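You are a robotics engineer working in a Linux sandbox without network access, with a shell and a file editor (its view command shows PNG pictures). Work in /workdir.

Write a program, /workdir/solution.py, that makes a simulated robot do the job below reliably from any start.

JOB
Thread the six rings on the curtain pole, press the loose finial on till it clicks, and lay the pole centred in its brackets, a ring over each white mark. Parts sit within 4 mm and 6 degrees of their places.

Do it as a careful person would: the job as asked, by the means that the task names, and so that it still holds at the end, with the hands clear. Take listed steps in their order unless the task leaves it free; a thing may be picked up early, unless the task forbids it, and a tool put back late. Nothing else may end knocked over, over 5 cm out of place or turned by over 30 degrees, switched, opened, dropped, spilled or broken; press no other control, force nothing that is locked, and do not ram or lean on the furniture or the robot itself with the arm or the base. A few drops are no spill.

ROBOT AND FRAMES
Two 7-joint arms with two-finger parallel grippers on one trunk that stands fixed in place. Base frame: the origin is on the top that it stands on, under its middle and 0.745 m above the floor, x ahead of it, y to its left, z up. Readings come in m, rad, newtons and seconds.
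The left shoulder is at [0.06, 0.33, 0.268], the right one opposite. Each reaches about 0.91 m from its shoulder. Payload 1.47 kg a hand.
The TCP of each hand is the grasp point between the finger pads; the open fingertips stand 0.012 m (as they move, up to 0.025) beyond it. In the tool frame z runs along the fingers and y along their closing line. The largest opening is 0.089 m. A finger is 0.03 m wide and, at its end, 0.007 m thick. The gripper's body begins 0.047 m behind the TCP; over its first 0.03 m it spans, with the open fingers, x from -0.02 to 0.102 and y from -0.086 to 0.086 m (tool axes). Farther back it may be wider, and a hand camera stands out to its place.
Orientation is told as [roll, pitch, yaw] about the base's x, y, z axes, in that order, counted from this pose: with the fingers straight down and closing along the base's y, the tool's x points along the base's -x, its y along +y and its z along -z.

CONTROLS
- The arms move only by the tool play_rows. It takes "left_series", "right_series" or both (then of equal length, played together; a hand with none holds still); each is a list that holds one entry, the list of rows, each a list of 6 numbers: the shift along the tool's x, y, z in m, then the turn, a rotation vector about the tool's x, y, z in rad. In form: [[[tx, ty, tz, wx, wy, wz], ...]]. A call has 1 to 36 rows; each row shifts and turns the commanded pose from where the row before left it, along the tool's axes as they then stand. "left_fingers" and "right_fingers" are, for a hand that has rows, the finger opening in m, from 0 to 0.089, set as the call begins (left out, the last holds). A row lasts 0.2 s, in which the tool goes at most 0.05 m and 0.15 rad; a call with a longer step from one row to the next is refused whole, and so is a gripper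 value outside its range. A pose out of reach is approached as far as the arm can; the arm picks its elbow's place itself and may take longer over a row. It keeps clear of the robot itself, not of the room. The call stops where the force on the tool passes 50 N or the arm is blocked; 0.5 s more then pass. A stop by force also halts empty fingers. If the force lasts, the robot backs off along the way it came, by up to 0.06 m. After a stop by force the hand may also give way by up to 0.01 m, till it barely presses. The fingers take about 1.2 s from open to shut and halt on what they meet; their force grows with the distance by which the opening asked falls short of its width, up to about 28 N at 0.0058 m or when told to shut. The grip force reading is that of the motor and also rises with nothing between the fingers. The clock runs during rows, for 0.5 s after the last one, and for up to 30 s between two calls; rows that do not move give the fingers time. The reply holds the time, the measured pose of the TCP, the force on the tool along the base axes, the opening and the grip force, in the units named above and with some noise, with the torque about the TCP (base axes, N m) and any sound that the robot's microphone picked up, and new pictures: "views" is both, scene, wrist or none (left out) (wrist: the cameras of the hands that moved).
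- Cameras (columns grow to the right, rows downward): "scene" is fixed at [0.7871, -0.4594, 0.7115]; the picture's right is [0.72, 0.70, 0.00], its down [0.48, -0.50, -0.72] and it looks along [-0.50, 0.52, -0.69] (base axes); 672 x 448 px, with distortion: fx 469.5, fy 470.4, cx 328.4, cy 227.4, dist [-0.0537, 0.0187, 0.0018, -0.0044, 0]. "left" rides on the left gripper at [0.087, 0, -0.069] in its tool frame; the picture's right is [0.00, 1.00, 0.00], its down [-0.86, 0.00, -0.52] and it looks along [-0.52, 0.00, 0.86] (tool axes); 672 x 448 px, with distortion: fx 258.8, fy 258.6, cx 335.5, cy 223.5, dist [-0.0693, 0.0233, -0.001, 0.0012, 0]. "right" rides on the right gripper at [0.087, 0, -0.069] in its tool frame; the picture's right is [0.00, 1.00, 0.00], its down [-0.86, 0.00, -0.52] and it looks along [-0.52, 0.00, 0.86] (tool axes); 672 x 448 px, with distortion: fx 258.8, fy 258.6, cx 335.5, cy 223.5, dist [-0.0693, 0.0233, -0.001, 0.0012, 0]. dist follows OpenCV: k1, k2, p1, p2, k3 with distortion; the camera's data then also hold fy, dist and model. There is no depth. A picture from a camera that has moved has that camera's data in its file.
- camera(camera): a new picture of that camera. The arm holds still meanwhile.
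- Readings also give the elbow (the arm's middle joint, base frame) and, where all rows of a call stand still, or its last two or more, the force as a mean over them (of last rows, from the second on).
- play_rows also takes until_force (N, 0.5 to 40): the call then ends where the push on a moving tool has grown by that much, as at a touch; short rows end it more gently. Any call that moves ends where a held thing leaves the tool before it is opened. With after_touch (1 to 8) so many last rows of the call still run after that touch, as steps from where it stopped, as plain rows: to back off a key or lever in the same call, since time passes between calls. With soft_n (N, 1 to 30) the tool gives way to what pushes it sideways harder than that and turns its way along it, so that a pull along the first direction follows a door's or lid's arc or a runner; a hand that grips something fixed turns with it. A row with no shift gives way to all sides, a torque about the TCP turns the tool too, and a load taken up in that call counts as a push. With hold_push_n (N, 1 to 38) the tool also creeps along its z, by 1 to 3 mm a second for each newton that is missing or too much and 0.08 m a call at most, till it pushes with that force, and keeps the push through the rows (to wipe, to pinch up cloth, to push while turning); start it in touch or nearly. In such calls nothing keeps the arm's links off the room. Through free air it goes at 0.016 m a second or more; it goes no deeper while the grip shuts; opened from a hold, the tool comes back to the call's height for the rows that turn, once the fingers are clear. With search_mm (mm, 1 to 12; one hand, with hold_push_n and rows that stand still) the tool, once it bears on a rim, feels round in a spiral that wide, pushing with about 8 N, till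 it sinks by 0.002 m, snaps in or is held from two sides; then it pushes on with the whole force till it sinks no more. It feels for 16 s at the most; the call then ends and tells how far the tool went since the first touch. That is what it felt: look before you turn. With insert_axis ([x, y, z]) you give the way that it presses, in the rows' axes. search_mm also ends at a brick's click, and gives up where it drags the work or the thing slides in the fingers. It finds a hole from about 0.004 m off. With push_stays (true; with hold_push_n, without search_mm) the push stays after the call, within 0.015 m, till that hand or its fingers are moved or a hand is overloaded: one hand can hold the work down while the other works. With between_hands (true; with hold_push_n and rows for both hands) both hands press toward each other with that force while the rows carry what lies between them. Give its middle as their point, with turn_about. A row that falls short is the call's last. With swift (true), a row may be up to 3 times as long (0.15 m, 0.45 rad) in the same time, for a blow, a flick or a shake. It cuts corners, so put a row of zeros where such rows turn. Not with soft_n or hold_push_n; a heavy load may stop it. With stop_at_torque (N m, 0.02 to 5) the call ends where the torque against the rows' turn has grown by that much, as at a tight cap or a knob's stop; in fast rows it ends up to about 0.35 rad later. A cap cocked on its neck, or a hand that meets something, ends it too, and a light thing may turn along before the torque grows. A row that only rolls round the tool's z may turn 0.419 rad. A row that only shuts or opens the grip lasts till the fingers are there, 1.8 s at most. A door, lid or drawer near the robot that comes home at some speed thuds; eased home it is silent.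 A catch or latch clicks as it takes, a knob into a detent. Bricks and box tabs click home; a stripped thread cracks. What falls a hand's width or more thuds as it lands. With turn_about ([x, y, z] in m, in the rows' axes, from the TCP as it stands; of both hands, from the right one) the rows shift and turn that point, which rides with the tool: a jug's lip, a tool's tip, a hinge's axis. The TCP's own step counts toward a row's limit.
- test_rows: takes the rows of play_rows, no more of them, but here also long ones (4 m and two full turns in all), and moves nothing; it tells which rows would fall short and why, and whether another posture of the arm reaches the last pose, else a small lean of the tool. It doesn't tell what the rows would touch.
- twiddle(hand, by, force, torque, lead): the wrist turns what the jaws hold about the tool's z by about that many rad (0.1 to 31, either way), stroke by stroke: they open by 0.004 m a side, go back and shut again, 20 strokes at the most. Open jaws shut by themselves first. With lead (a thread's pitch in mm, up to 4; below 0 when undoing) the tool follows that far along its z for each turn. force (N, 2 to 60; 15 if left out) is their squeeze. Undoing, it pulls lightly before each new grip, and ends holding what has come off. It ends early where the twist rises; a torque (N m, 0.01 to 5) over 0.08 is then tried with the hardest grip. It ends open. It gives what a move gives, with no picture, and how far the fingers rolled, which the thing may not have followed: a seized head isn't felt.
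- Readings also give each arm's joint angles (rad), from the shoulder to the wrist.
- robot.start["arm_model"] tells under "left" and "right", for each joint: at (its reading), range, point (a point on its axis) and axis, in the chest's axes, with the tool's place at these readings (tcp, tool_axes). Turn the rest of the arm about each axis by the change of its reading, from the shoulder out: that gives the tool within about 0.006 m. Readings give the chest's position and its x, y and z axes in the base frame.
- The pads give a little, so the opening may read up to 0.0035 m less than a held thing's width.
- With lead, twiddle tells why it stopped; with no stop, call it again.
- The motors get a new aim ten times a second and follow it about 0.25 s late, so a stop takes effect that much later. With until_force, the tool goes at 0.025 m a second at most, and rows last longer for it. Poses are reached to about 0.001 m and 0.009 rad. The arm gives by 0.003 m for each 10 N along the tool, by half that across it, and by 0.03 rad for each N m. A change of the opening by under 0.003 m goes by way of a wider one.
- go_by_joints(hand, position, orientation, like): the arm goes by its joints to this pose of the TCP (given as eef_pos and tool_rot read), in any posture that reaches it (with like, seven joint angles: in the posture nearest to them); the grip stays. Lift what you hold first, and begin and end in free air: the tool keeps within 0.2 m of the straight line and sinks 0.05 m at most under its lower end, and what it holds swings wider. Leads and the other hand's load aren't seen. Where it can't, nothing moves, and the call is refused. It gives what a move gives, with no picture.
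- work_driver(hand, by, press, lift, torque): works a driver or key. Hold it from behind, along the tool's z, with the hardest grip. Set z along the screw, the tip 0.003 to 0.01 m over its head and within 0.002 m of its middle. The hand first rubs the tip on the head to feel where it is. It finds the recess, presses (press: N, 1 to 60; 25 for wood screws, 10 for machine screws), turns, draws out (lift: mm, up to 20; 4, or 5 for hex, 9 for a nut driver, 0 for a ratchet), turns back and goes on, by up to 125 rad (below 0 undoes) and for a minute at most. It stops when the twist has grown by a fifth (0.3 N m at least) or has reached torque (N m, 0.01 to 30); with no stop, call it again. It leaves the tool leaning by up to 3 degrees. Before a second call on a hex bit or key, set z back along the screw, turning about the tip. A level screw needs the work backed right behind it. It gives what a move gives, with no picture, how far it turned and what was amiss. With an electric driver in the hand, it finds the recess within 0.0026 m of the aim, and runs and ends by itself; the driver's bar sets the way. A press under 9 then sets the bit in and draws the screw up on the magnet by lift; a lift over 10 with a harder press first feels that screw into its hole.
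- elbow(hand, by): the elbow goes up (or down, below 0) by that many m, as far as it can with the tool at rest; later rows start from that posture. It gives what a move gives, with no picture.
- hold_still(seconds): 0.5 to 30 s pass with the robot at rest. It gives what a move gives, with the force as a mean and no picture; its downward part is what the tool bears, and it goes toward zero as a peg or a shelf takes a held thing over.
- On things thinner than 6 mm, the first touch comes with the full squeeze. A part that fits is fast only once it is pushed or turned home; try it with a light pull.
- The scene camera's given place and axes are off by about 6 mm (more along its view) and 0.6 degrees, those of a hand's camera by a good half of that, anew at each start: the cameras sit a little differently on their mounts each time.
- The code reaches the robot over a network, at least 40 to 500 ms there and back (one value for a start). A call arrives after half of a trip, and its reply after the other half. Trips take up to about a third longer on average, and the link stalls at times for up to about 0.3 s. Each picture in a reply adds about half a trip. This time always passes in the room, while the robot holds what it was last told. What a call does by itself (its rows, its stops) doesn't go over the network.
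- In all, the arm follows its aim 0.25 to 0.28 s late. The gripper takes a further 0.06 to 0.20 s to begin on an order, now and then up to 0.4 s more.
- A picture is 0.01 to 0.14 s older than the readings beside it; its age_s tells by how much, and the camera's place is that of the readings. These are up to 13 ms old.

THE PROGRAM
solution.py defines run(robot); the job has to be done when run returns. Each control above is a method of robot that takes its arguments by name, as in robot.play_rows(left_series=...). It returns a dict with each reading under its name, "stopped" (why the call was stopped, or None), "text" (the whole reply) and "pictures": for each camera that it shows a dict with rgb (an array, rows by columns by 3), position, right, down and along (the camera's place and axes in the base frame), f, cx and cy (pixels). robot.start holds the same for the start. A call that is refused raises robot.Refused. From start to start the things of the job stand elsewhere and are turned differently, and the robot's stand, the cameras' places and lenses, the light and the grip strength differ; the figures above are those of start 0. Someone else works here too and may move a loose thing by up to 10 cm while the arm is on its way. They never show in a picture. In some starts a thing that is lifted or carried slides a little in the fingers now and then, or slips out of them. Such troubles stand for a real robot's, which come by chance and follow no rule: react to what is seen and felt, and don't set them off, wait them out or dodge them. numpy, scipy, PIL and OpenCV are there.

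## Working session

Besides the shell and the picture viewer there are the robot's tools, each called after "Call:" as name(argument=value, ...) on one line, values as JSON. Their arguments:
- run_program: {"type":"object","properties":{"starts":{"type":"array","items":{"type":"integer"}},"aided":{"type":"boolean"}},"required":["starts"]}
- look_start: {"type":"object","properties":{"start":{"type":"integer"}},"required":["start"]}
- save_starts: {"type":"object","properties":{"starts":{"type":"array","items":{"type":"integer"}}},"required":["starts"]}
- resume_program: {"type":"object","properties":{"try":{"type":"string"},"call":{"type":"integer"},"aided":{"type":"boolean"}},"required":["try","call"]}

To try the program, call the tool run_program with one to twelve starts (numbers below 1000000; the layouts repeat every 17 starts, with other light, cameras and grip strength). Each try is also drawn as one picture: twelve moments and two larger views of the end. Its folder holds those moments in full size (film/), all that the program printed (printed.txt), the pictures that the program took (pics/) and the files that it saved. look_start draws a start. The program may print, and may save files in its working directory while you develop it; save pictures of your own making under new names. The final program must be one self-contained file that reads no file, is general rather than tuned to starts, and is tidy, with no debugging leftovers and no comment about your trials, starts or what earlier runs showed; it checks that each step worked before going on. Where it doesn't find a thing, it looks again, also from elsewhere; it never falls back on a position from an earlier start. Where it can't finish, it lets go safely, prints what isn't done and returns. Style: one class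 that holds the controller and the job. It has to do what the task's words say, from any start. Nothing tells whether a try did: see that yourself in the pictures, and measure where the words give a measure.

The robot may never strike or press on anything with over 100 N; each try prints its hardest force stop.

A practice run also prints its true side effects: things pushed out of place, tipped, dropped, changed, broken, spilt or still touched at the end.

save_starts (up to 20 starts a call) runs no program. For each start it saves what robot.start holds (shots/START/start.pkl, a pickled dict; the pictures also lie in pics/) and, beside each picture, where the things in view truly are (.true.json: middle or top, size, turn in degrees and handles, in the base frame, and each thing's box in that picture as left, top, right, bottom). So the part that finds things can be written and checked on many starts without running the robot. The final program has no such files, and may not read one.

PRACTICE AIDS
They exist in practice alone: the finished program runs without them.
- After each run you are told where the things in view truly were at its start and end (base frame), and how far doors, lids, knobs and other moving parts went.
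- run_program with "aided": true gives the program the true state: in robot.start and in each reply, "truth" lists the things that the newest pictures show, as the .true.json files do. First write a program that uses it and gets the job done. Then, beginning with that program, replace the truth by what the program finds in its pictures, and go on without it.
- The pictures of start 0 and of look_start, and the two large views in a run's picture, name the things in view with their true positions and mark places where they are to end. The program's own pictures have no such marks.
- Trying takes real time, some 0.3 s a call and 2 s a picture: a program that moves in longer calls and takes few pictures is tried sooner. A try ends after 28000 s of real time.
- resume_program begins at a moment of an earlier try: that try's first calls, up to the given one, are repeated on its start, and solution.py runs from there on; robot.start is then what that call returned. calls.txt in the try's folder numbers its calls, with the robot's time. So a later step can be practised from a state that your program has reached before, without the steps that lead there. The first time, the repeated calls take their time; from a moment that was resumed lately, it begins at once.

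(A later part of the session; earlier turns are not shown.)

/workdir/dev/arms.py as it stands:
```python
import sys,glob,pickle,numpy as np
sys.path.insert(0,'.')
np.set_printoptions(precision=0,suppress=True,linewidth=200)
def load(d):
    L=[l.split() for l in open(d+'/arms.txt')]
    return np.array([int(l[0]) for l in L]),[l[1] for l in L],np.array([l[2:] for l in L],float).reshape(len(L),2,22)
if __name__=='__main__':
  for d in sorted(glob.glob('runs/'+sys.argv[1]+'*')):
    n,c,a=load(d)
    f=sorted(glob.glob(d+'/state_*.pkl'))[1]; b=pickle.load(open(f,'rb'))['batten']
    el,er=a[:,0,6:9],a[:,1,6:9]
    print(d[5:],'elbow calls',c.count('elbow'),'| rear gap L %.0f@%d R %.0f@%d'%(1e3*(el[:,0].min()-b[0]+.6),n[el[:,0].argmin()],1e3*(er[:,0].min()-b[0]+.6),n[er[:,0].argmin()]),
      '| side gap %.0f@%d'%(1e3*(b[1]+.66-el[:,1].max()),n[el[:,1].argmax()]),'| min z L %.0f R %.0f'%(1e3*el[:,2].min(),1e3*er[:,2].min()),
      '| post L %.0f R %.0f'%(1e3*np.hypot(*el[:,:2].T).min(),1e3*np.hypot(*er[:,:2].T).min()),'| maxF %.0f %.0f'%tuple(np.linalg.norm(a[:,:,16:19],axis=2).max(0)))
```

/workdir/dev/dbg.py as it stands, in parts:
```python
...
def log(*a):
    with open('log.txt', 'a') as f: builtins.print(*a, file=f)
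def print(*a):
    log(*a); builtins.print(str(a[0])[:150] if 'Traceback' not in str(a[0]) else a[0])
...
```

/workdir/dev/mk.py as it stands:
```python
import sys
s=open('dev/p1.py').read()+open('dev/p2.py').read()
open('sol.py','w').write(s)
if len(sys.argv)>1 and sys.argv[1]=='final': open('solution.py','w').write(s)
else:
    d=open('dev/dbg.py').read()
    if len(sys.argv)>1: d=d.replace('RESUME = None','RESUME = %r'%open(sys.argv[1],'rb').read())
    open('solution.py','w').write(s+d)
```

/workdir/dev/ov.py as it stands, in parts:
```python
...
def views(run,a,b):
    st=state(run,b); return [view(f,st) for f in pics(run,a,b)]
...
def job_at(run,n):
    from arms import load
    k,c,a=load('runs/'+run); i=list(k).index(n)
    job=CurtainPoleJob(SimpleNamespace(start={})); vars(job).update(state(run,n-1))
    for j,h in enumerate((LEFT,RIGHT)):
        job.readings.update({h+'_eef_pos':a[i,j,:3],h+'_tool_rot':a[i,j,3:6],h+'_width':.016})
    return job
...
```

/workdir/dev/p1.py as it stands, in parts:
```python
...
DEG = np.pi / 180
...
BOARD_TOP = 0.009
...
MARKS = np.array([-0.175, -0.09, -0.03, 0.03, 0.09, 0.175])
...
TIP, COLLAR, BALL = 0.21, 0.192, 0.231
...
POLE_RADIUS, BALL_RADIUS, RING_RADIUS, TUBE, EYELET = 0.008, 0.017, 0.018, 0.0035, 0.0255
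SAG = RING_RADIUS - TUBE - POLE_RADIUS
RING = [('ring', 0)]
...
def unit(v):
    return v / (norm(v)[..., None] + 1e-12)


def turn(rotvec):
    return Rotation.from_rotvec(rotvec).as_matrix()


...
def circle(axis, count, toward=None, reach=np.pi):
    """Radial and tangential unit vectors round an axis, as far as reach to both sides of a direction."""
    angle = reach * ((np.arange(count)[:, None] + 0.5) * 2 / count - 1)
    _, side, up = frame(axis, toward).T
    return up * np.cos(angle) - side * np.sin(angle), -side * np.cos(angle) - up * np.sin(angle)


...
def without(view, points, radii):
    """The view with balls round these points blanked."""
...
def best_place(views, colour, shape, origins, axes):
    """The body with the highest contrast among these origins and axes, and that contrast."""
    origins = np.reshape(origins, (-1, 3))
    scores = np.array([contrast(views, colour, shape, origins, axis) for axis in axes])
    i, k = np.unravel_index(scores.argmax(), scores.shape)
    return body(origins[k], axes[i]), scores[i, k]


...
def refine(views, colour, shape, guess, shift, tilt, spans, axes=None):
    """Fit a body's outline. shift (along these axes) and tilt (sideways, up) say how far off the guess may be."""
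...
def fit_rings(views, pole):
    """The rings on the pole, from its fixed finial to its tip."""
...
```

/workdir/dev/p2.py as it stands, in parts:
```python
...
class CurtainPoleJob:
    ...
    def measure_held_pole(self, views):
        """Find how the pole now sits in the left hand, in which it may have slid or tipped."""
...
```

```bash
cd /workdir && ls runs/025_start17/ && sed -n 36,160p runs/025_start17/log.txt | cut -c1-170 | grep -v "^   >>" | head -130
```

```text
arms.txt
calls.txt
film
film.png
log.txt
pics
printed.txt
solution.py
state_000.pkl
state_038.pkl
state_071.pkl
state_133.pkl
state_151.pkl
state_175.pkl
state_197.pkl
state_255.pkl
state_306.pkl
state_357.pkl
state_370.pkl
state_390.pkl
state_427.pkl
state_460.pkl
state_484.pkl
state_509.pkl
state_533.pkl
state_558.pkl
state_620.pkl
state_704.pkl
state_728.pkl
[143 192s] finial [-85.3 -59.2  48.6] err [-0.4  0.1  0.6] tilt 0.0/0 0.74 0.80
[151 205s] finial grip [   0.  -10. -135.] [ 0.  0. 10.] 0.034 True 1.18
Setback: the right hand lost what it held.
[187 260s] finial [ 85.2 -75.4  25.2] err [-1.5  0.1 -0.5] tilt 81.2/82 0.73 0.86
[197 276s] finial grip [ 0.  10.  57.3] [ 0.  0. 13.] 0.034 True 2.13
[216 303s]  held finial moved [-0.5 -0.1  0.3] [ 8.4 -2.6 15. ] err [ 1.1 -0.2  2.6] tilt 105.1/92 0.42
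[216 303s]  held pole tip moved [0.1 2.3 0.1] err [ 0.1  2.7 -0.2] tilt 89.8/90 yaw -90.3/179.0 0.67
[221 311s]    touch right [ -0.5 -22.1  -0. ] [0.8, 0.1, -0.5] [-0.02, 0.01, -0.01]
[221 311s]   depth -3.9 False [0.8, 0.1, -0.5]
[221 311s]   depth -3.9 False [0.8, 0.1, -0.5]
[221 311s]   depth -3.9 False [0.8, 0.1, -0.5]
[227 318s]    touch right [  0.1 -22.   -0.1] [-0.3, -0.1, 0.0] [0.0, 0.01, 0.01]
[227 318s]   depth -3.9 False [-0.3, -0.1, 0.0]
[227 318s]   depth -3.9 False [-0.3, -0.1, 0.0]
[227 318s]   depth -3.9 False [-0.3, -0.1, 0.0]
[233 325s]    touch right [  0.7 -22.2   0.9] [0.3, -0.5, 0.2] [0.02, -0.01, 0.04]
[233 325s]   depth -4.0 False [0.3, -0.5, 0.2]
[233 325s]   depth -4.0 False [0.3, -0.5, 0.2]
[233 325s]   depth -4.0 False [0.3, -0.5, 0.2]
[239 332s]    touch right [  0.  -21.6   0.3] [0.0, -0.3, 0.5] [0.02, 0.0, 0.0]
[239 332s]   depth -3.7 False [0.0, -0.3, 0.5]
[239 332s]   depth -3.7 False [0.0, -0.3, 0.5]
[239 332s]   depth -3.7 False [0.0, -0.3, 0.5]
[245 339s]    touch right [ -0.5 -21.8  -0.8] [-0.2, 0.3, 0.3] [-0.03, 0.02, 0.03]
[245 339s]   depth -3.8 False [-0.2, 0.3, 0.3]
[245 339s]   depth -3.8 False [-0.2, 0.3, 0.3]
[245 339s]   depth -3.8 False [-0.2, 0.3, 0.3]
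Setback: the finial did not click.
[268 373s]  held finial moved [ 0.5 -0.  -0.3] [-1.1 -0.1 -3.4] err [ 0.9 -0.3  1.5] tilt 86.8/77 0.48
[268 373s]  held pole tip moved [ 0.4 -2.  -0.4] err [0.1 0.8 0.3] tilt 90.5/90 yaw -90.0/171.0 0.68
[273 382s]    touch right [  0.3 -19.9  -0.6] [-0.9, -0.6, -0.4] [0.0, -0.02, 0.0]
[273 382s]   depth -1.9 False [-0.9, -0.6, -0.4]
[273 382s]   depth -1.9 False [-0.9, -0.6, -0.4]
[273 382s]   depth -1.9 False [-0.9, -0.6, -0.4]
[279 389s]    touch right [  0.1 -19.9  -0.5] [0.0, -1.1, 0.3] [-0.02, -0.03, -0.01]
[279 389s]   depth -1.8 False [0.0, -1.1, 0.3]
[279 389s]   depth -1.8 False [0.0, -1.1, 0.3]
[279 389s]   depth -1.8 False [0.0, -1.1, 0.3]
[285 397s]    touch right [ -0.2 -20.4  -0. ] [0.0, -1.7, 0.6] [-0.05, -0.01, 0.02]
[285 397s]   depth -1.8 False [0.0, -1.7, 0.6]
[285 397s]   depth -1.8 False [0.0, -1.7, 0.6]
[285 397s]   depth -1.8 False [0.0, -1.7, 0.6]
[291 405s]    touch right [ -0.5 -19.9  -0.3] [0.1, -2.6, 0.3] [-0.04, -0.04, -0.02]
[291 405s]   depth -1.9 False [0.1, -2.6, 0.3]
[291 405s]   depth -1.9 False [0.1, -2.6, 0.3]
[291 405s]   depth -1.9 False [0.1, -2.6, 0.3]
[297 412s]    touch right [ -0.6 -20.1  -0.4] [0.5, -0.6, -0.1] [-0.04, 0.01, -0.01]
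[297 412s]   depth -1.9 False [0.5, -0.6, -0.1]
[297 412s]   depth -1.9 False [0.5, -0.6, -0.1]
[297 412s]   depth -1.9 False [0.5, -0.6, -0.1]
Setback: the finial did not click.
[319 445s]  held finial moved [-0.2 -0.   0.1] [ 4.6 -0.3  4.2] err [ 2.  -0.3  3.3] tilt 94.2/80 0.43
[319 445s]  held pole tip moved [-0.1 -0.3 -0.8] err [ 0.3 -0.4  1. ] tilt 90.2/90 yaw -90.2/179.0 0.66
[324 453s]    touch right [ -0.1 -19.8  -0.9] [0.8, -0.5, -1.5] [-0.02, -0.03, -0.01]
[324 453s]   depth -1.8 False [0.8, -0.5, -1.5]
[324 453s]   depth -1.8 False [0.8, -0.5, -1.5]
[324 453s]   depth -1.8 False [0.8, -0.5, -1.5]
[330 461s]    touch right [  0.1 -19.8  -0. ] [0.2, -0.3, -0.6] [0.01, 0.01, 0.01]
[330 461s]   depth -1.9 False [0.2, -0.3, -0.6]
[330 461s]   depth -1.9 False [0.2, -0.3, -0.6]
[330 461s]   depth -1.9 False [0.2, -0.3, -0.6]
[336 469s]    touch right [  0.5 -20.1  -0.2] [0.4, -0.4, -1.0] [-0.01, -0.02, 0.03]
[336 469s]   depth -1.9 False [0.4, -0.4, -1.0]
[336 469s]   depth -1.9 False [0.4, -0.4, -1.0]
[336 469s]   depth -1.9 False [0.4, -0.4, -1.0]
[342 476s]    touch right [  0.1 -19.8  -1. ] [0.2, -0.5, -0.6] [-0.02, 0.0, 0.01]
[342 476s]   depth -2.0 False [0.2, -0.5, -0.6]
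[342 476s]   depth -2.0 False [0.2, -0.5, -0.6]
[342 476s]   depth -2.0 False [0.2, -0.5, -0.6]
[348 484s]    touch right [ -0.1 -19.8   0. ] [0.5, -0.9, -0.9] [-0.02, 0.01, -0.01]
[348 484s]   depth -1.7 False [0.5, -0.9, -0.9]
[348 484s]   depth -1.7 False [0.5, -0.9, -0.9]
[348 484s]   depth -1.7 False [0.5, -0.9, -0.9]
Setback: the finial did not click.
Setback: the right hand lost what it held.
[379 531s] finial [  67.9 -220.6   25. ] err [-1.   0.4 -1.2] tilt 78.1/82 0.72 0.79
[390 549s] finial grip [ 0.   0.  50.2] [ 0.  0. 10.] 0.034 True 1.22
[407 573s]  held finial moved [-0.  -0.8  0.7] [ 1.4 -0.8  9. ] err [-0.1 -0.6  1. ] tilt 99.6/96 0.45
[407 573s]  held pole tip moved [ 0.1  0.5 -0.5] err [-0.2  0.5  0.9] tilt 90.3/90 yaw -89.9/175.0 0.69
[412 581s]    touch right [ -0.5 -19.1  -0.5] [0.2, 0.3, -0.7] [-0.02, 0.0, 0.01]
[412 581s]   depth -1.8 False [0.2, 0.3, -0.7]
[412 581s]   depth -1.8 False [0.2, 0.3, -0.7]
[412 581s]   depth -1.8 False [0.2, 0.3, -0.7]
[418 591s]    touch right [-0.2 -7.3 -0.5] [0.8, 0.8, 0.7] [0.05, 0.03, -0.02]
[418 591s]   depth 10.9 False [0.8, 0.8, 0.7]
[422 600s]   depth 16.7 True [0.0, -2.4, -0.1]
```

```bash
cd /workdir && python3 dev/mk.py runs/025_start17/state_197.pkl && sed -n 195,199p runs/025_start17/calls.txt
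```

```text
195 273.3 s play_rows
196 274.8 s play_rows
197 276.4 s play_rows
198 278.0 s play_rows
199 280.1 s play_rows
```

Call:
resume_program(try="025_start17", call=197, aided=true)

```text
start 17: the program ran to its end; ended at 737 s after 334 calls; force stops 0; side effects: none; picture: runs/026_start17/film.png
truly, at the start (base frame, m): curtain pole middle [0.431, -0.109, 0.037], turned 180.0 degrees; curtain ring middle [0.45, 0.24, 0.034], turned 0.0 degrees; curtain ring middle [0.408, 0.24, 0.034], turned 0.0 degrees; curtain ring middle [0.366, 0.24, 0.034], turned 0.0 degrees; curtain ring middle [0.324, 0.24, 0.034], turned 0.0 degrees; curtain ring middle [0.282, 0.24, 0.034], turned 0.0 degrees; curtain ring middle [0.24, 0.24, 0.034], turned 0.0 degrees; loose finial middle [0.21, -0.149, 0.037], turned 146.0 degrees; curtain batten middle [0.295, -0.09, 0.049], turned 90.0 degrees; blue work board middle [0.345, -0.09, 0.018], turned 90.0 degrees
truly, at the end (base frame, m): curtain pole middle [0.293, -0.11, 0.075], turned 0.0 degrees; curtain ring middle [0.292, -0.266, 0.064], turned -90.0 degrees; curtain ring middle [0.292, -0.181, 0.064], turned -91.0 degrees; curtain ring middle [0.292, -0.121, 0.064], turned -89.0 degrees; curtain ring middle [0.293, -0.06, 0.064], turned -92.0 degrees; curtain ring middle [0.294, 0.001, 0.064], turned -90.0 degrees; curtain ring middle [0.292, 0.085, 0.064], turned -90.0 degrees; loose finial middle [0.293, 0.129, 0.075], turned -180.0 degrees
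Done: the pole lies centred in its brackets, with a ring over each mark.
```

```bash
cd /workdir && head -30 runs/026_start17/log.txt | cut -c1-190; cat > dev/t30.py <<'EOF'
from ov import *
import sys
run=sys.argv[1]
fs=sorted([f for f in glob.glob(f'runs/{run}/pics/*.png')],key=lambda f:int(os.path.basename(f).split('_')[0]))
print(fs[:12])
ims=[cv2.imread(f) for f in fs if not os.path.basename(f).startswith('000')][:8]
cv2.imwrite('tmp/a.png',np.vstack([np.hstack(ims[i:i+2]) for i in (0,2,5)]))
EOF
python3 dev/t30.py 026_start17
```

```text
[210 293s]  held finial at [ 0.5 -0.  12.5] [54.  10.4 16.1] moved [ 0.2 -0.  -0.7] [ 1.  -1.2 -2.3] err [0.3 0.1 0.6] tilt 60.2/59
[227 318s]  held pole tip moved [ 0.4  2.1 -1.1] err [ 0.5  2.6 -0.5] tilt 89.9/90 yaw -90.0/-179.0 0.26
   >> [233] heard: snap
[234 334s]    touch right [-0.5 -2.6  0.1] [0.0, -1.0, 0.0] [0.05, -0.02, 0.14]
[234 334s]   depth 16.2 True [0.0, -1.0, 0.0]
[258 367s]   batten [ 0.4 -0.3 -0.2] 0.97
[258 367s]  held pole tip moved [-0.5  1.9  0. ] err [ 0.  -0.4  0.4] tilt 90.3/90 yaw 90.0/-5.0 0.61
[261 369s]  held pole tip moved [ 0.   0.1 -0.1] err [ 0.7 -0.   0.2] tilt 89.9/90 yaw 90.1/3.0 0.67
[273 389s] lay [-0.1 31.6 75.8] rings [-35.2   6.8  48.8  90.8 132.8 174.8] [-35.4   5.9  48.9  90.9 132.9 173. ] [45, 56, 62, 70, 47, 41]
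[283 399s]   batten [-0.4  0.1  0.1] 0.75
[283 399s] inspect [294.9 -89.9   0.7] shift 31.4 err [-0.6  0.4  0.4] tilt 90.0/90 yaw 90.0/0.0
    y [ -4.4  37.5  79.4 121.5 164.4 207.1] skew [0.8 0.5 2.3 2.6 0.3 0.6] roll [-179. -180.  177. -180. -180. -180.] sc [70, 73, 68, 69, 63, 75] [26, 42, 42, 19, 18, 16]
    T [ -4.1  37.9  79.9 121.9 163.9 206.9] yaw [-90.0, -90.0, -89.0, -91.0, -90.0, -90.0] tilt [179, 180, 180, 177, 175, 175]
[307 429s]   batten [0. 0. 0.] 0.78
[307 429s] inspect [294.9 -89.9   0.8] shift 31.5 err [0.2 0.6 0.3] tilt 90.0/90 yaw 90.1/0.0
    y [-136.9   37.7   79.7  121.7  164.4  207.7] skew [1.1 0.8 1.4 2.9 0.4 1.8] roll [-180. -180.  179. -180. -180. -180.] sc [74, 71, 66, 70, 63, 74] [6, 37, 50, 14, 18, 23]
    T [-137.1   37.9   79.9  121.9  163.9  206.9] yaw [-89.0, -90.0, -89.0, -91.0, -90.0, -90.0] tilt [180, 180, 180, 177, 176, 176]
[321 451s] round ('left', np.float64(-0.03099999999999993), 0) 0.54
[333 464s]   batten [ 0.3 -0.1 -0.1] 0.97
[333 464s]  held pole tip moved [ 0.6 -0.6  0.8] err [ 1.  -0.6  0.7] tilt 90.0/90 yaw 90.2/0.0 0.59
[336 466s]  held pole tip moved [-1.   0.2 -1.1] err [0.  0.3 0.5] tilt 90.2/90 yaw 89.9/-1.0 0.61
[345 481s] lay [ 0.1 -0.7 75.6] rings [-168.3    6.2   48.2   90.2  132.9  176.2] [-168.3    5.3   49.1   90.4  132.1  172.1] [81, 56, 57, 74, 51, 46]
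[355 490s]   batten [-0.3  0.2  0.1] 0.77
[355 490s] inspect [294.9 -89.8   0.7] shift -0.7 err [0.3 0.4 0.4] tilt 90.1/90 yaw 90.1/0.0
    y [-169.7    5.6   47.3   89.3  131.7  174.9] skew [2.2 1.1 1.4 1.9 2.4 0.5] roll [-180.  179.  178. -176. -180. -180.] sc [66, 70, 71, 62, 65, 60] [29, 38, 43, 29, 15, 16]
    T [-169.2    4.8   47.8   89.8  131.8  174.8] yaw [-89.0, -90.0, -89.0, -91.0, -90.0, -90.0] tilt [180, 180, 180, 180, 180, 180]
[365 504s] round ('right', np.float64(-0.03099999999999993), 0) 0.46
[419 592s]   batten [-1.6 -0.2  0.1] 0.76
[419 592s] inspect [293.3 -90.    2.2] shift -1.1 err [ 0.2 -0.1  0.4] tilt 90.1/90 yaw 90.2/0.0
    y [-170.     5.3   47.    89.5  131.8  174.1] skew [1.2 0.9 0.9 2.7 1.6 2.5] roll [-1. -1. -1. -2. -1. -1.] sc [66, 77, 73, 64, 76, 65] [6, 37, 27, 41, 10, 1]
['runs/026_start17/pics/241_right.png', 'runs/026_start17/pics/242_left.png', 'runs/026_start17/pics/245_right.png', 'runs/026_start17/pics/246_left.png', 'runs/026_start17/pics/260_left.png', 'runs/026_start17/pics/262_right.png', 'runs/026_start17/pics/265_right.png', 'runs/026_start17/pics/294_right.png', 'runs/026_start17/pics/297_right.png', 'runs/026_start17/pics/298_left.png', 'runs/026_start17/pics/301_right.png', 'runs/026_start17/pics/302_left.png']
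```

View /workdir/tmp/a.png

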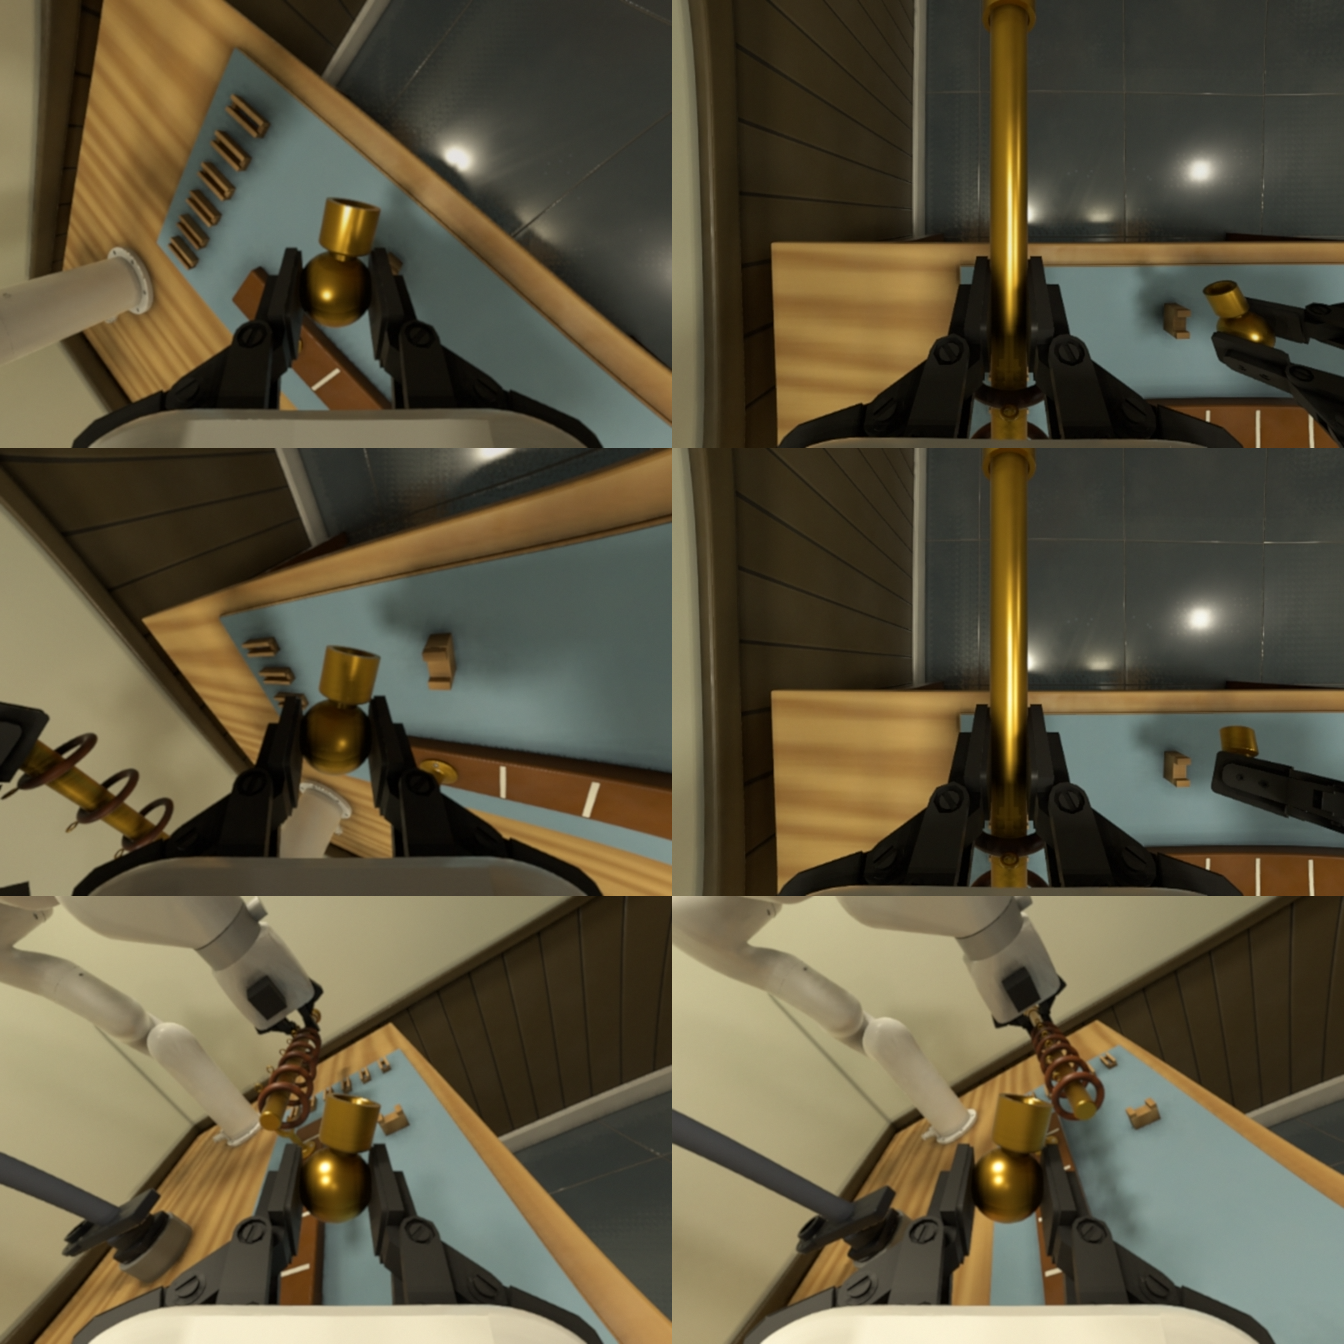

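```bash
cd /workdir && grep -A1 -h "held finial" runs/025_start*/log.txt runs/020_start*/log.txt | cut -c1-150 | grep -v "^--"; python3 dev/arms.py 026
```

```text
[216 303s]  held finial moved [-0.5 -0.1  0.3] [ 8.4 -2.6 15. ] err [ 1.1 -0.2  2.6] tilt 105.1/92 0.42
[216 303s]  held pole tip moved [0.1 2.3 0.1] err [ 0.1  2.7 -0.2] tilt 89.8/90 yaw -90.3/179.0 0.67
[268 373s]  held finial moved [ 0.5 -0.  -0.3] [-1.1 -0.1 -3.4] err [ 0.9 -0.3  1.5] tilt 86.8/77 0.48
[268 373s]  held pole tip moved [ 0.4 -2.  -0.4] err [0.1 0.8 0.3] tilt 90.5/90 yaw -90.0/171.0 0.68
[319 445s]  held finial moved [-0.2 -0.   0.1] [ 4.6 -0.3  4.2] err [ 2.  -0.3  3.3] tilt 94.2/80 0.43
[319 445s]  held pole tip moved [-0.1 -0.3 -0.8] err [ 0.3 -0.4  1. ] tilt 90.2/90 yaw -90.2/179.0 0.66
[407 573s]  held finial moved [-0.  -0.8  0.7] [ 1.4 -0.8  9. ] err [-0.1 -0.6  1. ] tilt 99.6/96 0.45
[407 573s]  held pole tip moved [ 0.1  0.5 -0.5] err [-0.2  0.5  0.9] tilt 90.3/90 yaw -89.9/175.0 0.69
[132 208s]  held finial moved [-0.4 -0.6 -0.1] [ 0.9 -0.   0.8] err [-0.4 -0.4 -0.3] tilt 90.8/90 0.66
[132 208s]  held pole tip moved [-0.4 -0.3 -0.5] err [-0.8  0.2  0.2] tilt 90.1/90 yaw -89.8/0.0 0.32
[172 272s]  held finial moved [-0.4 -0.8 -0.4] [ 25.1 -18.2  33.2] err [-1.9  1.2 -1.6] tilt 125.5/128 0.53
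[172 272s]  held pole tip moved [ 0.5  0.2 -1.6] err [-0.3  0.7 -0.6] tilt 89.9/90 yaw -90.3/-3.0 0.27
[144 236s]  held finial moved [ 0.5 -0.2 -0.5] [ 0.7 -0.  -0.2] err [ 0.4 -0.5 -1. ] tilt 89.9/90 0.68
[144 236s]  held pole tip moved [ 1.3 -0.5 -1.3] err [ 1.5  0.6 -1. ] tilt 90.2/90 yaw -90.5/1.0 0.29
[144 210s]  held finial moved [-0.3  1.  -0.7] [ 1.2 -0.  -0.8] err [-0.9  0.2 -0.9] tilt 89.6/91 0.57
[144 210s]  held pole tip moved [0.1 1.7 1.1] err [1.  1.2 1.7] tilt 90.2/90 yaw -90.4/0.0 0.66
[129 178s]  held finial moved [ 0.5 -0.2 -0.5] [-0.4 -0.   1.3] err [ 0.4 -0.7 -0.5] tilt 91.3/90 0.65
[129 178s]  held pole tip moved [-0.7 -0.9  0.5] err [-0.  -0.2  0.6] tilt 90.2/90 yaw -89.5/1.0 0.28
[136 199s]  held finial moved [0.6 0.4 0.1] [-1.1 -0.   0.9] err [-0.2  0.2 -0.7] tilt 91.2/91 0.70
[136 199s]  held pole tip moved [0.9 1.2 0. ] err [ 0.   0.9 -1.1] tilt 90.1/90 yaw -89.7/2.0 0.25
[130 196s]  held finial moved [ 1.  -0.3 -0. ] [-14.   -1.9  -5.5] err [ 0.9 -0.7  0.1] tilt 84.5/83 0.50
[130 196s]  held pole tip moved [ 0.9  0.3 -0.9] err [-0.   0.1  0.1] tilt 90.3/90 yaw -90.0/1.0 0.66
[132 251s]  held finial moved [-0.  -0.2 -0.2] [-1.4 -0.1  2.1] err [-0.   0.1 -0.8] tilt 92.6/91 0.66
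[132 251s]  held pole tip moved [-0.   0.8 -1. ] err [ 0.1  0.8 -0.5] tilt 90.3/90 yaw -90.5/1.0 0.29
[130 177s]  held finial moved [-0.9 -0.5  0. ] [ 1.3 -0.   1.1] err [-0.6 -0.6 -0.1] tilt 91.2/90 0.59
[130 177s]  held pole tip moved [ -1.1  -0.8 -16.4] err [-0.3 -1.4  2.3] tilt 93.9/93 yaw -90.1/18.0 0.29
[127 181s]  held finial moved [-0.6 -1.4 -0.9] [ 2.  -0.4 -6.3] err [-1.  -0.8 -1.5] tilt 83.6/87 0.61
[127 181s]  held pole tip moved [-0.8 -0.8  0.8] err [ 0.8 -0.7  0.5] tilt 89.9/90 yaw -90.6/-1.0 0.28
[176 256s]  held finial moved [0.5 2.1 1.7] [ 7.4 -0.8 -5.6] err [-0.  -2.6  0.6] tilt 84.3/87 0.55
[176 256s]  held pole tip moved [ 0.6 -0.5 -0.3] err [ 0.7 -0.6  1.4] tilt 90.2/90 yaw -89.9/0.0 0.28
[140 236s]  held finial moved [-0.4 -0.5 -0.3] [-2.  -0.   0.5] err [ 0.  -1.6 -0.2] tilt 90.0/90 0.71
[140 236s]  held pole tip moved [  0.2  -1.7 -14.3] err [-0.1 -0.3  2.9] tilt 93.1/92 yaw -90.4/12.0 0.32
[126 182s]  held finial moved [2.7 5.3 4.2] [ 0.7 -0.  -1.9] err [ 2.3 -6.4  4.1] tilt 88.4/88 0.64
[126 182s]  held pole tip moved [-0.  -0.4  1.3] err [ 0.3 -0.3  0.8] tilt 90.3/90 yaw -90.1/1.0 0.28
026_start17 elbow calls 22 | rear gap L 264@214 R 253@359 | side gap 161@271 | min z L 521 R 510 | post L 192 R 273 | maxF 3 3grep: runs/020_start*/log.txt: No such file or directory
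```

```bash
cd /workdir && grep -h -A3 "\] lay " runs/025_start*/log.txt | grep -E "lay|  y " | cut -c1-200 | head -70; grep -l "" runs/025_start*/log.txt | head -3; cat dev/arms.py
```

```text
[460 654s] lay [-0.3 32.  75.5] rings [-35.2   6.8  48.8  90.8 132.8 174.8] [-35.8   6.4  46.4  49.9  90.9 134.6] [49, 58, 48, 67, 63, 47]
    y [ -4.7  37.6  79.9 122.7 166.3 210.4] skew [ 0.6  2.6 10.5  2.   1.3  1.4] roll [-180.  179.  177.  179.  179.  179.] sc [72, 71, 65, 71, 64, 77] [35, 37, 34, 10, 19, 19]
[528 739s] lay [ -0.5 -31.5 134. ] rings [-168.4    6.1   48.4   91.   134.   178.6] [-168.2    6.7   49.4   85.9   91.1  133.6] [84, 69, 58, 49, 73, 49]
[558 784s] lay [ 0.  -0.1 75.6] rings [-168.2    6.7   49.4   85.9   91.1  133.6] [-168.8    6.4   48.9   90.9  134.3  175.6] [78, 59, 59, 63, 42, 54]
    y [-169.5    6.3   48.9   91.1  134.7  176.5] skew [ 2.   1.4 10.   2.1  1.   2. ] roll [-180.  179.  177. -180. -180. -179.] sc [64, 70, 74, 60, 65, 66] [34, 32, 46, 22, 15, 29]
[222 358s] lay [-0.8 31.  74.6] rings [-32.1   9.9  51.9  93.9 135.9 177.9] [ 11.2  52.   94.9  99.5 137.8 141.5] [70, 71, 87, 61, 74, 58]
    y [ -1.1  41.   82.4 125.9 169.3 220.1] skew [1.2 2.3 6.  4.6 9.1 1.4] roll [-180. -180.  179. -180.  179.  155.] sc [72, 71, 63, 71, 62, 74] [63, 82, 47, 31, 49, 83]
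[293 463s] lay [ 0.4 -0.5 76.6] rings [-169.1    8.9   50.5   93.5  137.2  188. ] [-169.4   10.3   52.7   96.3  138.5  193.5] [82, 71, 73, 79, 64, 54]
    y [-167.3   10.4   52.4   94.9  137.4  190.1] skew [1.4 2.6 5.1 5.8 0.5 2.5] roll [ 177. -180.  179.  179.  179.  153.] sc [64, 72, 73, 59, 74, 68] [56, 55, 70, 32, 14, 95]
[187 315s] lay [-0.3 31.6 76.3] rings [-34.6   7.4  49.4  91.3 133.3 175.3] [  8.3  49.6  85.9  92.8 133.5 176.1] [56, 69, 56, 82, 54, 51]
    y [ -2.8  39.3  81.3 123.  165.3 207.4] skew [1.2 1.7 0.5 2.9 0.4 2.9] roll [ 178. -180.  179.  177.  179.  179.] sc [75, 68, 71, 73, 64, 80] [31, 47, 44, 25, 25, 24]
[257 421s] lay [-0.6 -0.5 75.2] rings [-167.2    8.4   50.2   92.1  134.8  176.7] [-167.8    6.9   49.7   93.   133.8  176. ] [78, 58, 60, 80, 55, 53]
    y [-168.5    7.5   49.7   91.8  133.4  176.1] skew [0.5 1.9 1.8 1.  2.5 1.4] roll [ 168.  177. -179. -180. -179.  178.] sc [62, 74, 71, 67, 71, 68] [46, 29, 38, 35, 6, 29]
[187 280s] lay [ 0.7 32.1 77. ] rings [-36.9   5.1  47.1  89.1 131.1 173.1] [-35.9   6.6  44.6  48.1  90.7 177. ] [52, 69, 54, 73, 82, 60]
    y [ -4.4  37.6  80.2 121.4 164.9 208.9] skew [0.4 0.6 1.4 2.4 1.3 2.1] roll [ 179. -180. -180.  179. -179. -166.] sc [75, 67, 72, 71, 64, 80] [71, 62, 90, 38, 38, 31]
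[264 385s] lay [ 0.1 -0.3 76.6] rings [-167.8    6.6   48.6   90.   133.4  177.5] [-168.2    6.4   47.9   85.4   90.9  174.5] [85, 67, 68, 57, 89, 62]
    y [-169.6    5.7   47.4   89.6  132.8  176.8] skew [2.5 1.1 0.5 1.4 0.6 3.7] roll [-179. -180. -180. -179. -180. -180.] sc [66, 74, 72, 67, 66, 64] [54, 76, 91, 62, 23, 12]
[170 240s] lay [ 0.5 31.5 75.6] rings [-34.2   7.8  49.8  91.8 133.8 175.8] [-35.7   7.1  49.6  93.8 134.6 176.5] [52, 59, 67, 74, 56, 60]
    y [ -2.9  38.8  81.2 122.9 166.3 208.7] skew [0.3 1.5 1.4 2.3 2.3 1.8] roll [-180. -180. -178. -179. -179. -179.] sc [74, 67, 65, 69, 60, 77] [52, 54, 38, 23, 6, 5]
[243 329s] lay [ 0.7  0.9 75.3] rings [-170.9    6.    47.8   89.8  133.3  175.8] [-171.     6.3   48.7   94.1  134.3  175.9] [69, 64, 70, 71, 58, 64]
    y [-174.5    2.8   45.    87.1  129.4  172.1] skew [1.8 0.7 0.6 1.5 1.7 1.8] roll [-179.  179.  179. -175. -179. -179.] sc [62, 70, 69, 61, 68, 64] [46, 54, 59, 37, 19, 7]
[178 269s] lay [-0.1 31.5 75.7] rings [-35.   7.  49.  91. 133. 175.] [-34.    8.3  49.6  92.6 134.1 178. ] [44, 61, 62, 65, 45, 43]
    y [ -2.9  38.7  80.3 122.4 164.2 207.6] skew [0.5 0.6 1.9 3.8 3.9 1.7] roll [179. 179. 179. 179. 179. 161.] sc [71, 70, 66, 72, 62, 77] [33, 36, 33, 14, 22, 33]
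[248 362s] lay [-0.1 -0.1 75.8] rings [-168.9    6.7   48.4   90.6  132.3  176.2] [-169.3    7.4   48.9   91.2  133.3  177.2] [76, 57, 58, 68, 48, 55]
    y [-169.2    7.2   48.8   90.7  133.1  175.3] skew [3.9 0.5 1.5 3.  2.6 3.3] roll [-180.  179.  179. -180. -180.  160.] sc [62, 70, 72, 63, 66, 70] [27, 33, 45, 23, 16, 44]
[168 260s] lay [-0.5 30.8 75.4] rings [-34.3   7.7  49.7  91.7 133.7 175.7] [-34.    8.5  50.   93.1 134.7 178.4] [44, 59, 59, 76, 53, 55]
    y [ -3.5  38.7  80.4 122.6 165.4 208. ] skew [0.5 0.5 2.2 2.4 0.5 0.4] roll [-180.  179.  179.  179.  179.  169.] sc [73, 70, 68, 69, 61, 80] [32, 30, 36, 14, 22, 37]
[239 359s] lay [-0.3 -0.4 75.2] rings [-168.     6.9   48.8   91.2  133.9  176.4] [-167.9    7.7   50.5   93.4  135.   178. ] [84, 57, 59, 74, 55, 55]
    y [-168.4    7.5   49.6   91.1  133.8  176.5] skew [3.6 1.5 0.7 3.2 2.4 2.1] roll [ 178.  178.  179. -175.  178.  172.] sc [61, 73, 73, 64, 68, 67] [24, 24, 37, 28, 8, 40]
[169 328s] lay [-0.3 31.7 77.1] rings [-34.6   7.4  49.4  91.4 133.4 175.4] [ -6.5  30.9  35.   71.7  78.7 161. ] [57, 57, 78, 65, 84, 61]
[238 450s] lay [-0.5 -0.3 74.8] rings [-169.6    7.7   49.5   91.6  135.   178.9] [-169.7    8.    50.2   92.6  135.5  177.9] [82, 63, 66, 73, 55, 59]
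    y [-170.2    7.8   50.    91.5  134.7  179.2] skew [2.2 0.6 1.5 4.  2.5 4.9] roll [-180. -180.  179.  178. -180. -180.] sc [65, 71, 75, 60, 72, 68] [46, 70, 79, 29, 16, 41]
[172 243s] lay [-0.6 31.9 74.9] rings [-35.2   6.8  48.8  90.8 132.8 174.8] [-35.9   5.9  48.4  91.3 134.7 181.1] [58, 74, 76, 82, 52, 50]
[249 340s] lay [-0.5  0.  75.9] rings [-168.9    6.    48.1   89.8  133.6  178.3] [-169.3    6.3   48.4   90.6  134.3  180.6] [85, 68, 67, 83, 56, 54]
    y [-168.9    7.4   49.    91.   134.2  179.3] skew [4.4 2.  0.5 2.1 1.3 2.4] roll [ 177.  179. -180. -174.  179.  156.] sc [60, 72, 70, 64, 67, 65] [39, 54, 71, 26, 14, 73]
[237 368s] lay [-0.6 32.6 75.6] rings [-32.7   9.3  51.3  93.3 135.3 177.3] [ 10.2  49.9  53.   93.7 136.7 178.6] [59, 54, 71, 75, 59, 64]
    y [ -0.2  42.1  84.1 125.6 168.5 211.2] skew [0.4 1.1 1.  1.6 1.3 2.3] roll [ 179. -180. -180. -179. -180. -180.] sc [75, 71, 67, 72, 60, 75] [95, 116, 76, 45, 49, 18]
[306 456s] lay [ 0.  -0.1 75.3] rings [-170.4    9.3   51.5   93.5  136.5  179. ] [-170.1    9.9   52.    93.1  136.4  180.1] [82, 64, 73, 72, 60, 59]
    y [-170.2   10.    51.8   94.4  136.6  179.2] skew [2.3 1.1 0.8 1.1 0.3 1.7] roll [-180. -180. -180. -180.  150. -173.] sc [64, 73, 73, 63, 69, 65] [67, 87, 118, 68, 25, 35]
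[180 310s] lay [  0.9  31.6 134.8] rings [-35.7   6.3  48.3  90.3 132.3 174.3] [-35.3   1.8   6.5  48.1  90.2 174.3] [46, 41, 59, 59, 60, 47]
[216 372s] lay [-0.6 31.7 75.6] rings [-35.3   1.8   6.5  48.1  90.2 174.3] [-35.9   6.5  48.1  91.6 133.7 177. ] [56, 64, 70, 72, 51, 54]
    y [ -4.5  37.6  79.2 121.5 165.2 208.8] skew [0.9 0.6 1.8 3.  0.1 0.2] roll [ 178. -180. -178. -173. -179. -179.] sc [69, 66, 63, 60, 64, 79] [43, 60, 40, 26, 19, 11]
[289 484s] lay [-0.4 -0.5 75.4] rings [-167.4    6.4   48.1   90.7  133.6  177.1] [-167.3    5.8   47.7   90.9  133.8  176.9] [81, 58, 55, 59, 44, 52]
    y [-169.3    5.6   47.4   89.4  132.4  176.5] skew [2.5 1.8 0.8 2.5 1.2 2.1] roll [-180. -179. -180. -169. -180. -180.] sc [64, 66, 70, 61, 62, 68] [40, 46, 55, 33, 13, 0]
[168 245s] lay [  0.1  32.3 135.5] rings [-34.3   7.7  49.7  91.7 133.7 175.7] [-35.1   7.1  48.6  91.9 132.1 175.5] [53, 71, 85, 91, 72, 66]
[199 293s] lay [ 0.1 31.1 75.9] rings [-35.1   7.1  48.6  91.9 132.1 175.5] [  8.6  50.4  87.7  93.9 133.7 176.8] [74, 81, 65, 90, 83, 65]
    y [ -3.7  38.5  80.9 122.8 165.6 210.3] skew [0.8 0.7 1.1 1.7 0.3 2.1] roll [-180. -180.  179.  179. -180.  179.] sc [74, 66, 73, 73, 64, 81] [90, 111, 90, 39, 52, 67]
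[267 385s] lay [-0.1  0.6 76.3] rings [-168.9    6.7   49.4   91.2  134.6  178.8] [-168.8    6.8   48.9   93.2  134.   180. ] [86, 74, 87, 90, 63, 66]
    y [-167.3    8.4   50.5   93.5  135.2  179.9] skew [0.8 0.6 0.4 2.6 0.7 2.6] roll [-180. -180. -180. -180. -180. -180.] sc [70, 74, 71, 68, 67, 68] [65, 88, 113, 87, 16, 50]
runs/025_start17/log.txt
runs/025_start20/log.txt
runs/025_start22/log.txt
import sys,glob,pickle,numpy as np
sys.path.insert(0,'.')
np.set_printoptions(precision=0,suppress=True,linewidth=200)
def load(d):
    L=[l.split() for l in open(d+'/arms.txt')]
    return np.array([int(l[0]) for l in L]),[l[1] for l in L],np.array([l[2:] for l in L],float).reshape(len(L),2,22)
if __name__=='__main__':
  for d in sorted(glob.glob('runs/'+sys.argv[1]+'*')):
    n,c,a=load(d)
    f=sorted(glob.glob(d+'/state_*.pkl'))[1]; b=pickle.load(open(f,'rb'))['batten']
    el,er=a[:,0,6:9],a[:,1,6:9]
    print(d[5:],'elbow calls',c.count('elbow'),'| rear gap L %.0f@%d R %.0f@%d'%(1e3*(el[:,0].min()-b[0]+.6),n[el[:,0].argmin()],1e3*(er[:,0].min()-b[0]+.6),n[er[:,0].argmin()]),
      '| side gap %.0f@%d'%(1e3*(b[1]+.66-el[:,1].max()),n[el[:,1].argmax()]),'| min z L %.0f R %.0f'%(1e3*el[:,2].min(),1e3*er[:,2].min()),
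      '| post L %.0f R %.0f'%(1e3*np.hypot(*el[:,:2].T).min(),1e3*np.hypot(*er[:,:2].T).min()),'| maxF %.0f %.0f'%tuple(np.linalg.norm(a[:,:,16:19],axis=2).max(0)))
```

```bash
cd /workdir && cat > dev/t31.py <<'EOF'
from ov import *
import re
def fit_rings2(views, pole, skews=(0, -15, 15, -30, 30), pad=0.001):
    places = np.arange(-COLLAR, TIP, 0.0015)
    origins = pole.origin + places[:, None] * pole.axis
    origins[:, 2] = np.maximum(origins[:, 2] - SAG, BOARD_TOP + RING_RADIUS + TUBE)
    upright = unit(pole.axis*(1,1,0))
    axes = [turn(Z * skew * DEG) @ a for skew in skews for a in (pole.axis,)]
    rings, rest = [], views
    while len(rings) < len(MARKS):
        ring, score = best_place(rest, 'wood', RING, origins, axes)
        if score < 0.15: break
        ring, _ = refine(views, 'wood', RING, ring, (0.003, 0.001, 0.001), 0.2, (4, 3, 2, 2))
        ring.place = (ring.origin - pole.origin) @ pole.axis; ring.score=score
        rings.append(ring)
        keep = np.abs(places - ring.place) > 1.7 * TUBE
        places, origins = places[keep], origins[keep]
        rest = [without(v, ring.origin + RING_RADIUS * circle(ring.axis, 24, unit(v.eye-ring.origin), 100*DEG)[0], np.full(24, TUBE + pad)) for v in rest]
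    return sorted(rings, key=lambda ring: ring.place)
if __name__=='__main__':
  for d in sorted(glob.glob('runs/025_start*')):
    run=d[5:]
    L=open(d+'/log.txt').read().split('\n')
    for i,l in enumerate(L):
        if '  batten' in l and 'held pole' in L[i+1]:
            n=int(l[1:].split()[0])
            job=job_at(run,n); vs=views(run,n-12,n)[-3:]
            pole=job.measure_held_pole(vs)
            a=fit_rings(vs[:2],pole); b=fit_rings2(vs[:2],pole)
            print(run,n,'tilt %.0f'%np.degrees(np.arcsin(pole.axis[2])),'prior',job.ring_places*1e3)
            print('     old',np.array([r.place for r in a])*1e3,[int(r.score*100) for r in a])
            print('     new',np.array([r.place for r in b])*1e3,[int(r.score*100) for r in b])
EOF
python3 dev/t31.py
```

```text
025_start17 446 tilt 0 prior [-35.   7.  49.  91. 133. 175.]
     old [-36.   6.  46.  50.  91. 135.] [49, 58, 48, 67, 63, 47]
     new [-36.   6.  50.  91. 135. 180.] [49, 58, 67, 63, 47, 44]
025_start17 519 tilt -0 prior [-168.    6.   48.   91.  134.  179.]
     old [-168.    7.   49.   86.   91.  134.] [84, 69, 58, 49, 73, 49]
     new [-168.    7.   49.   91.  134.  178.] [84, 69, 58, 73, 49, 45]
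025_start17 545 tilt 2 prior [-168.    7.   49.   86.   91.  134.]
     old [-169.    6.   49.   91.  134.  176.] [78, 59, 58, 63, 42, 54]
     new [-169.    6.   49.   91.  134.  176.] [78, 59, 58, 63, 42, 54]
025_start20 209 tilt -13 prior [-32.  10.  52.  94. 136. 178.]
     old [ 11.  52.  95. 100. 138. 141.] [70, 71, 87, 61, 74, 58]
     new [-31.  11.  52.  95. 138. 189.] [53, 70, 71, 87, 74, 44]
025_start20 280 tilt 0 prior [-169.    9.   51.   94.  137.  188.]
     old [-169.   10.   53.   96.  138.  192.] [82, 71, 73, 79, 63, 55]
     new [-169.   10.   53.   96.  138.  192.] [82, 71, 73, 79, 63, 55]
025_start22 173 tilt -4 prior [-35.   7.  49.  91. 133. 175.]
     old [  8.  50.  86.  93. 134. 176.] [56, 69, 57, 82, 54, 51]
     new [-34.   8.  50.  93. 134. 176.] [45, 56, 69, 82, 54, 51]
025_start22 245 tilt -1 prior [-167.    8.   50.   92.  135.  177.]
     old [-168.    7.   50.   93.  134.  176.] [78, 58, 60, 80, 55, 53]
     new [-168.    7.   50.   93.  134.  176.] [78, 58, 60, 80, 55, 53]
025_start24 171 tilt -5 prior [-37.   5.  47.  89. 131. 173.]
     old [-36.   7.  45.  48.  91. 177.] [52, 69, 54, 73, 82, 60]
     new [-36.   7.  48.  91. 134. 177.] [52, 69, 73, 82, 47, 60]
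025_start24 248 tilt -0 prior [-168.    7.   49.   90.  133.  178.]
     old [-168.    6.   48.   86.   91.  174.] [85, 67, 68, 57, 89, 62]
     new [-168.    6.   48.   91.  134.  174.] [85, 67, 68, 89, 52, 62]
025_start25 156 tilt -0 prior [-34.   8.  50.  92. 134. 176.]
     old [-36.   7.  50.  94. 135. 177.] [52, 59, 67, 74, 56, 60]
     new [-36.   7.  50.  94. 135. 177.] [52, 59, 67, 74, 56, 60]
025_start25 229 tilt -0 prior [-171.    6.   48.   90.  133.  176.]
     old [-171.    6.   49.   94.  134.  176.] [69, 64, 70, 71, 58, 64]
     new [-171.    6.   49.   94.  134.  176.] [69, 64, 70, 71, 58, 64]
025_start26 163 tilt -0 prior [-35.   7.  49.  91. 133. 175.]
     old [-34.   8.  50.  93. 134. 178.] [44, 61, 62, 65, 45, 43]
     new [-34.   8.  50.  93. 134. 178.] [44, 61, 62, 65, 45, 43]
025_start26 234 tilt 0 prior [-169.    7.   48.   91.  132.  176.]
     old [-169.    7.   49.   91.  133.  177.] [76, 57, 58, 68, 48, 54]
     new [-169.    7.   49.   91.  133.  177.] [76, 57, 58, 68, 48, 54]
025_start27 156 tilt 0 prior [-34.   8.  50.  92. 134. 176.]
     old [-34.   9.  50.  93. 135. 178.] [44, 59, 59, 75, 53, 55]
     new [-34.   9.  50.  93. 135. 178.] [44, 59, 59, 75, 53, 55]
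025_start27 226 tilt -0 prior [-168.    7.   49.   91.  134.  176.]
     old [-168.    8.   51.   93.  135.  178.] [84, 57, 59, 74, 55, 55]
     new [-168.    8.   51.   93.  135.  178.] [84, 57, 59, 74, 55, 55]
025_start28 156 tilt -11 prior [-35.   7.  49.  91. 133. 175.]
     old [ -5.  37.  73.  80. 122. 164.] [57, 78, 62, 84, 54, 61]
     new [-47.  -5.  37.  80. 122. 164.] [49, 57, 78, 84, 54, 61]
025_start28 225 tilt 0 prior [-170.    8.   49.   92.  135.  179.]
     old [-170.    8.   50.   92.  134.  176.] [82, 64, 67, 74, 56, 58]
     new [-170.    8.   50.   92.  134.  176.] [82, 64, 67, 74, 56, 58]
025_start29 157 tilt 0 prior [-35.   7.  49.  91. 133. 175.]
     old [-36.   6.  48.  91. 135. 181.] [58, 74, 76, 82, 52, 50]
     new [-36.   6.  48.  91. 135. 181.] [58, 74, 76, 82, 52, 50]
025_start29 234 tilt -0 prior [-169.    6.   48.   90.  134.  178.]
     old [-169.    6.   48.   90.  134.  181.] [85, 68, 67, 83, 56, 54]
     new [-169.    6.   48.   90.  134.  181.] [85, 68, 67, 83, 56, 54]
025_start30 225 tilt -0 prior [-33.   9.  51.  93. 135. 177.]
     old [ 10.  50.  53.  94. 137. 179.] [59, 54, 71, 75, 60, 64]
     new [-31.  10.  53.  94. 137. 179.] [50, 59, 71, 75, 60, 64]
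025_start30 295 tilt -0 prior [-170.    9.   52.   94.  136.  179.]
     old [-170.   10.   52.   93.  136.  180.] [82, 64, 73, 71, 60, 59]
     new [-170.   10.   52.   93.  136.  180.] [82, 64, 73, 71, 60, 59]
025_start31 171 tilt -2 prior [-36.   6.  48.  90. 132. 174.]
     old [-35.   2.   7.  48.  90. 174.] [46, 41, 59, 59, 60, 47]
     new [-35.   7.  48.  90. 134. 174.] [46, 59, 59, 60, 41, 47]
025_start31 203 tilt -3 prior [-35.   2.   7.  48.  90. 174.]
     old [-36.   6.  48.  92. 134. 177.] [56, 64, 70, 72, 51, 54]
     new [-36.   6.  48.  92. 134. 177.] [56, 64, 70, 72, 51, 54]
025_start31 275 tilt -0 prior [-167.    6.   48.   91.  134.  177.]
     old [-167.    6.   48.   91.  134.  177.] [81, 58, 55, 59, 44, 52]
     new [-167.    6.   48.   91.  134.  177.] [81, 58, 55, 59, 44, 52]
025_start33 159 tilt -8 prior [-34.   8.  50.  92. 134. 176.]
     old [  8.  49.  87.  93. 133. 176.] [71, 86, 61, 90, 72, 66]
     new [-34.   8.  49.  93. 133. 176.] [52, 71, 86, 90, 72, 66]
025_start33 186 tilt -12 prior [-35.   7.  49.  92. 132. 176.]
     old [  9.  50.  88.  94. 134. 177.] [74, 81, 65, 90, 83, 65]
     new [-33.   9.  50.  94. 134. 177.] [50, 74, 81, 90, 83, 65]
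025_start33 255 tilt -0 prior [-169.    7.   49.   91.  135.  179.]
     old [-169.    7.   49.   93.  134.  180.] [86, 74, 87, 90, 63, 66]
     new [-169.    7.   49.   93.  134.  180.] [86, 74, 87, 90, 63, 66]
```

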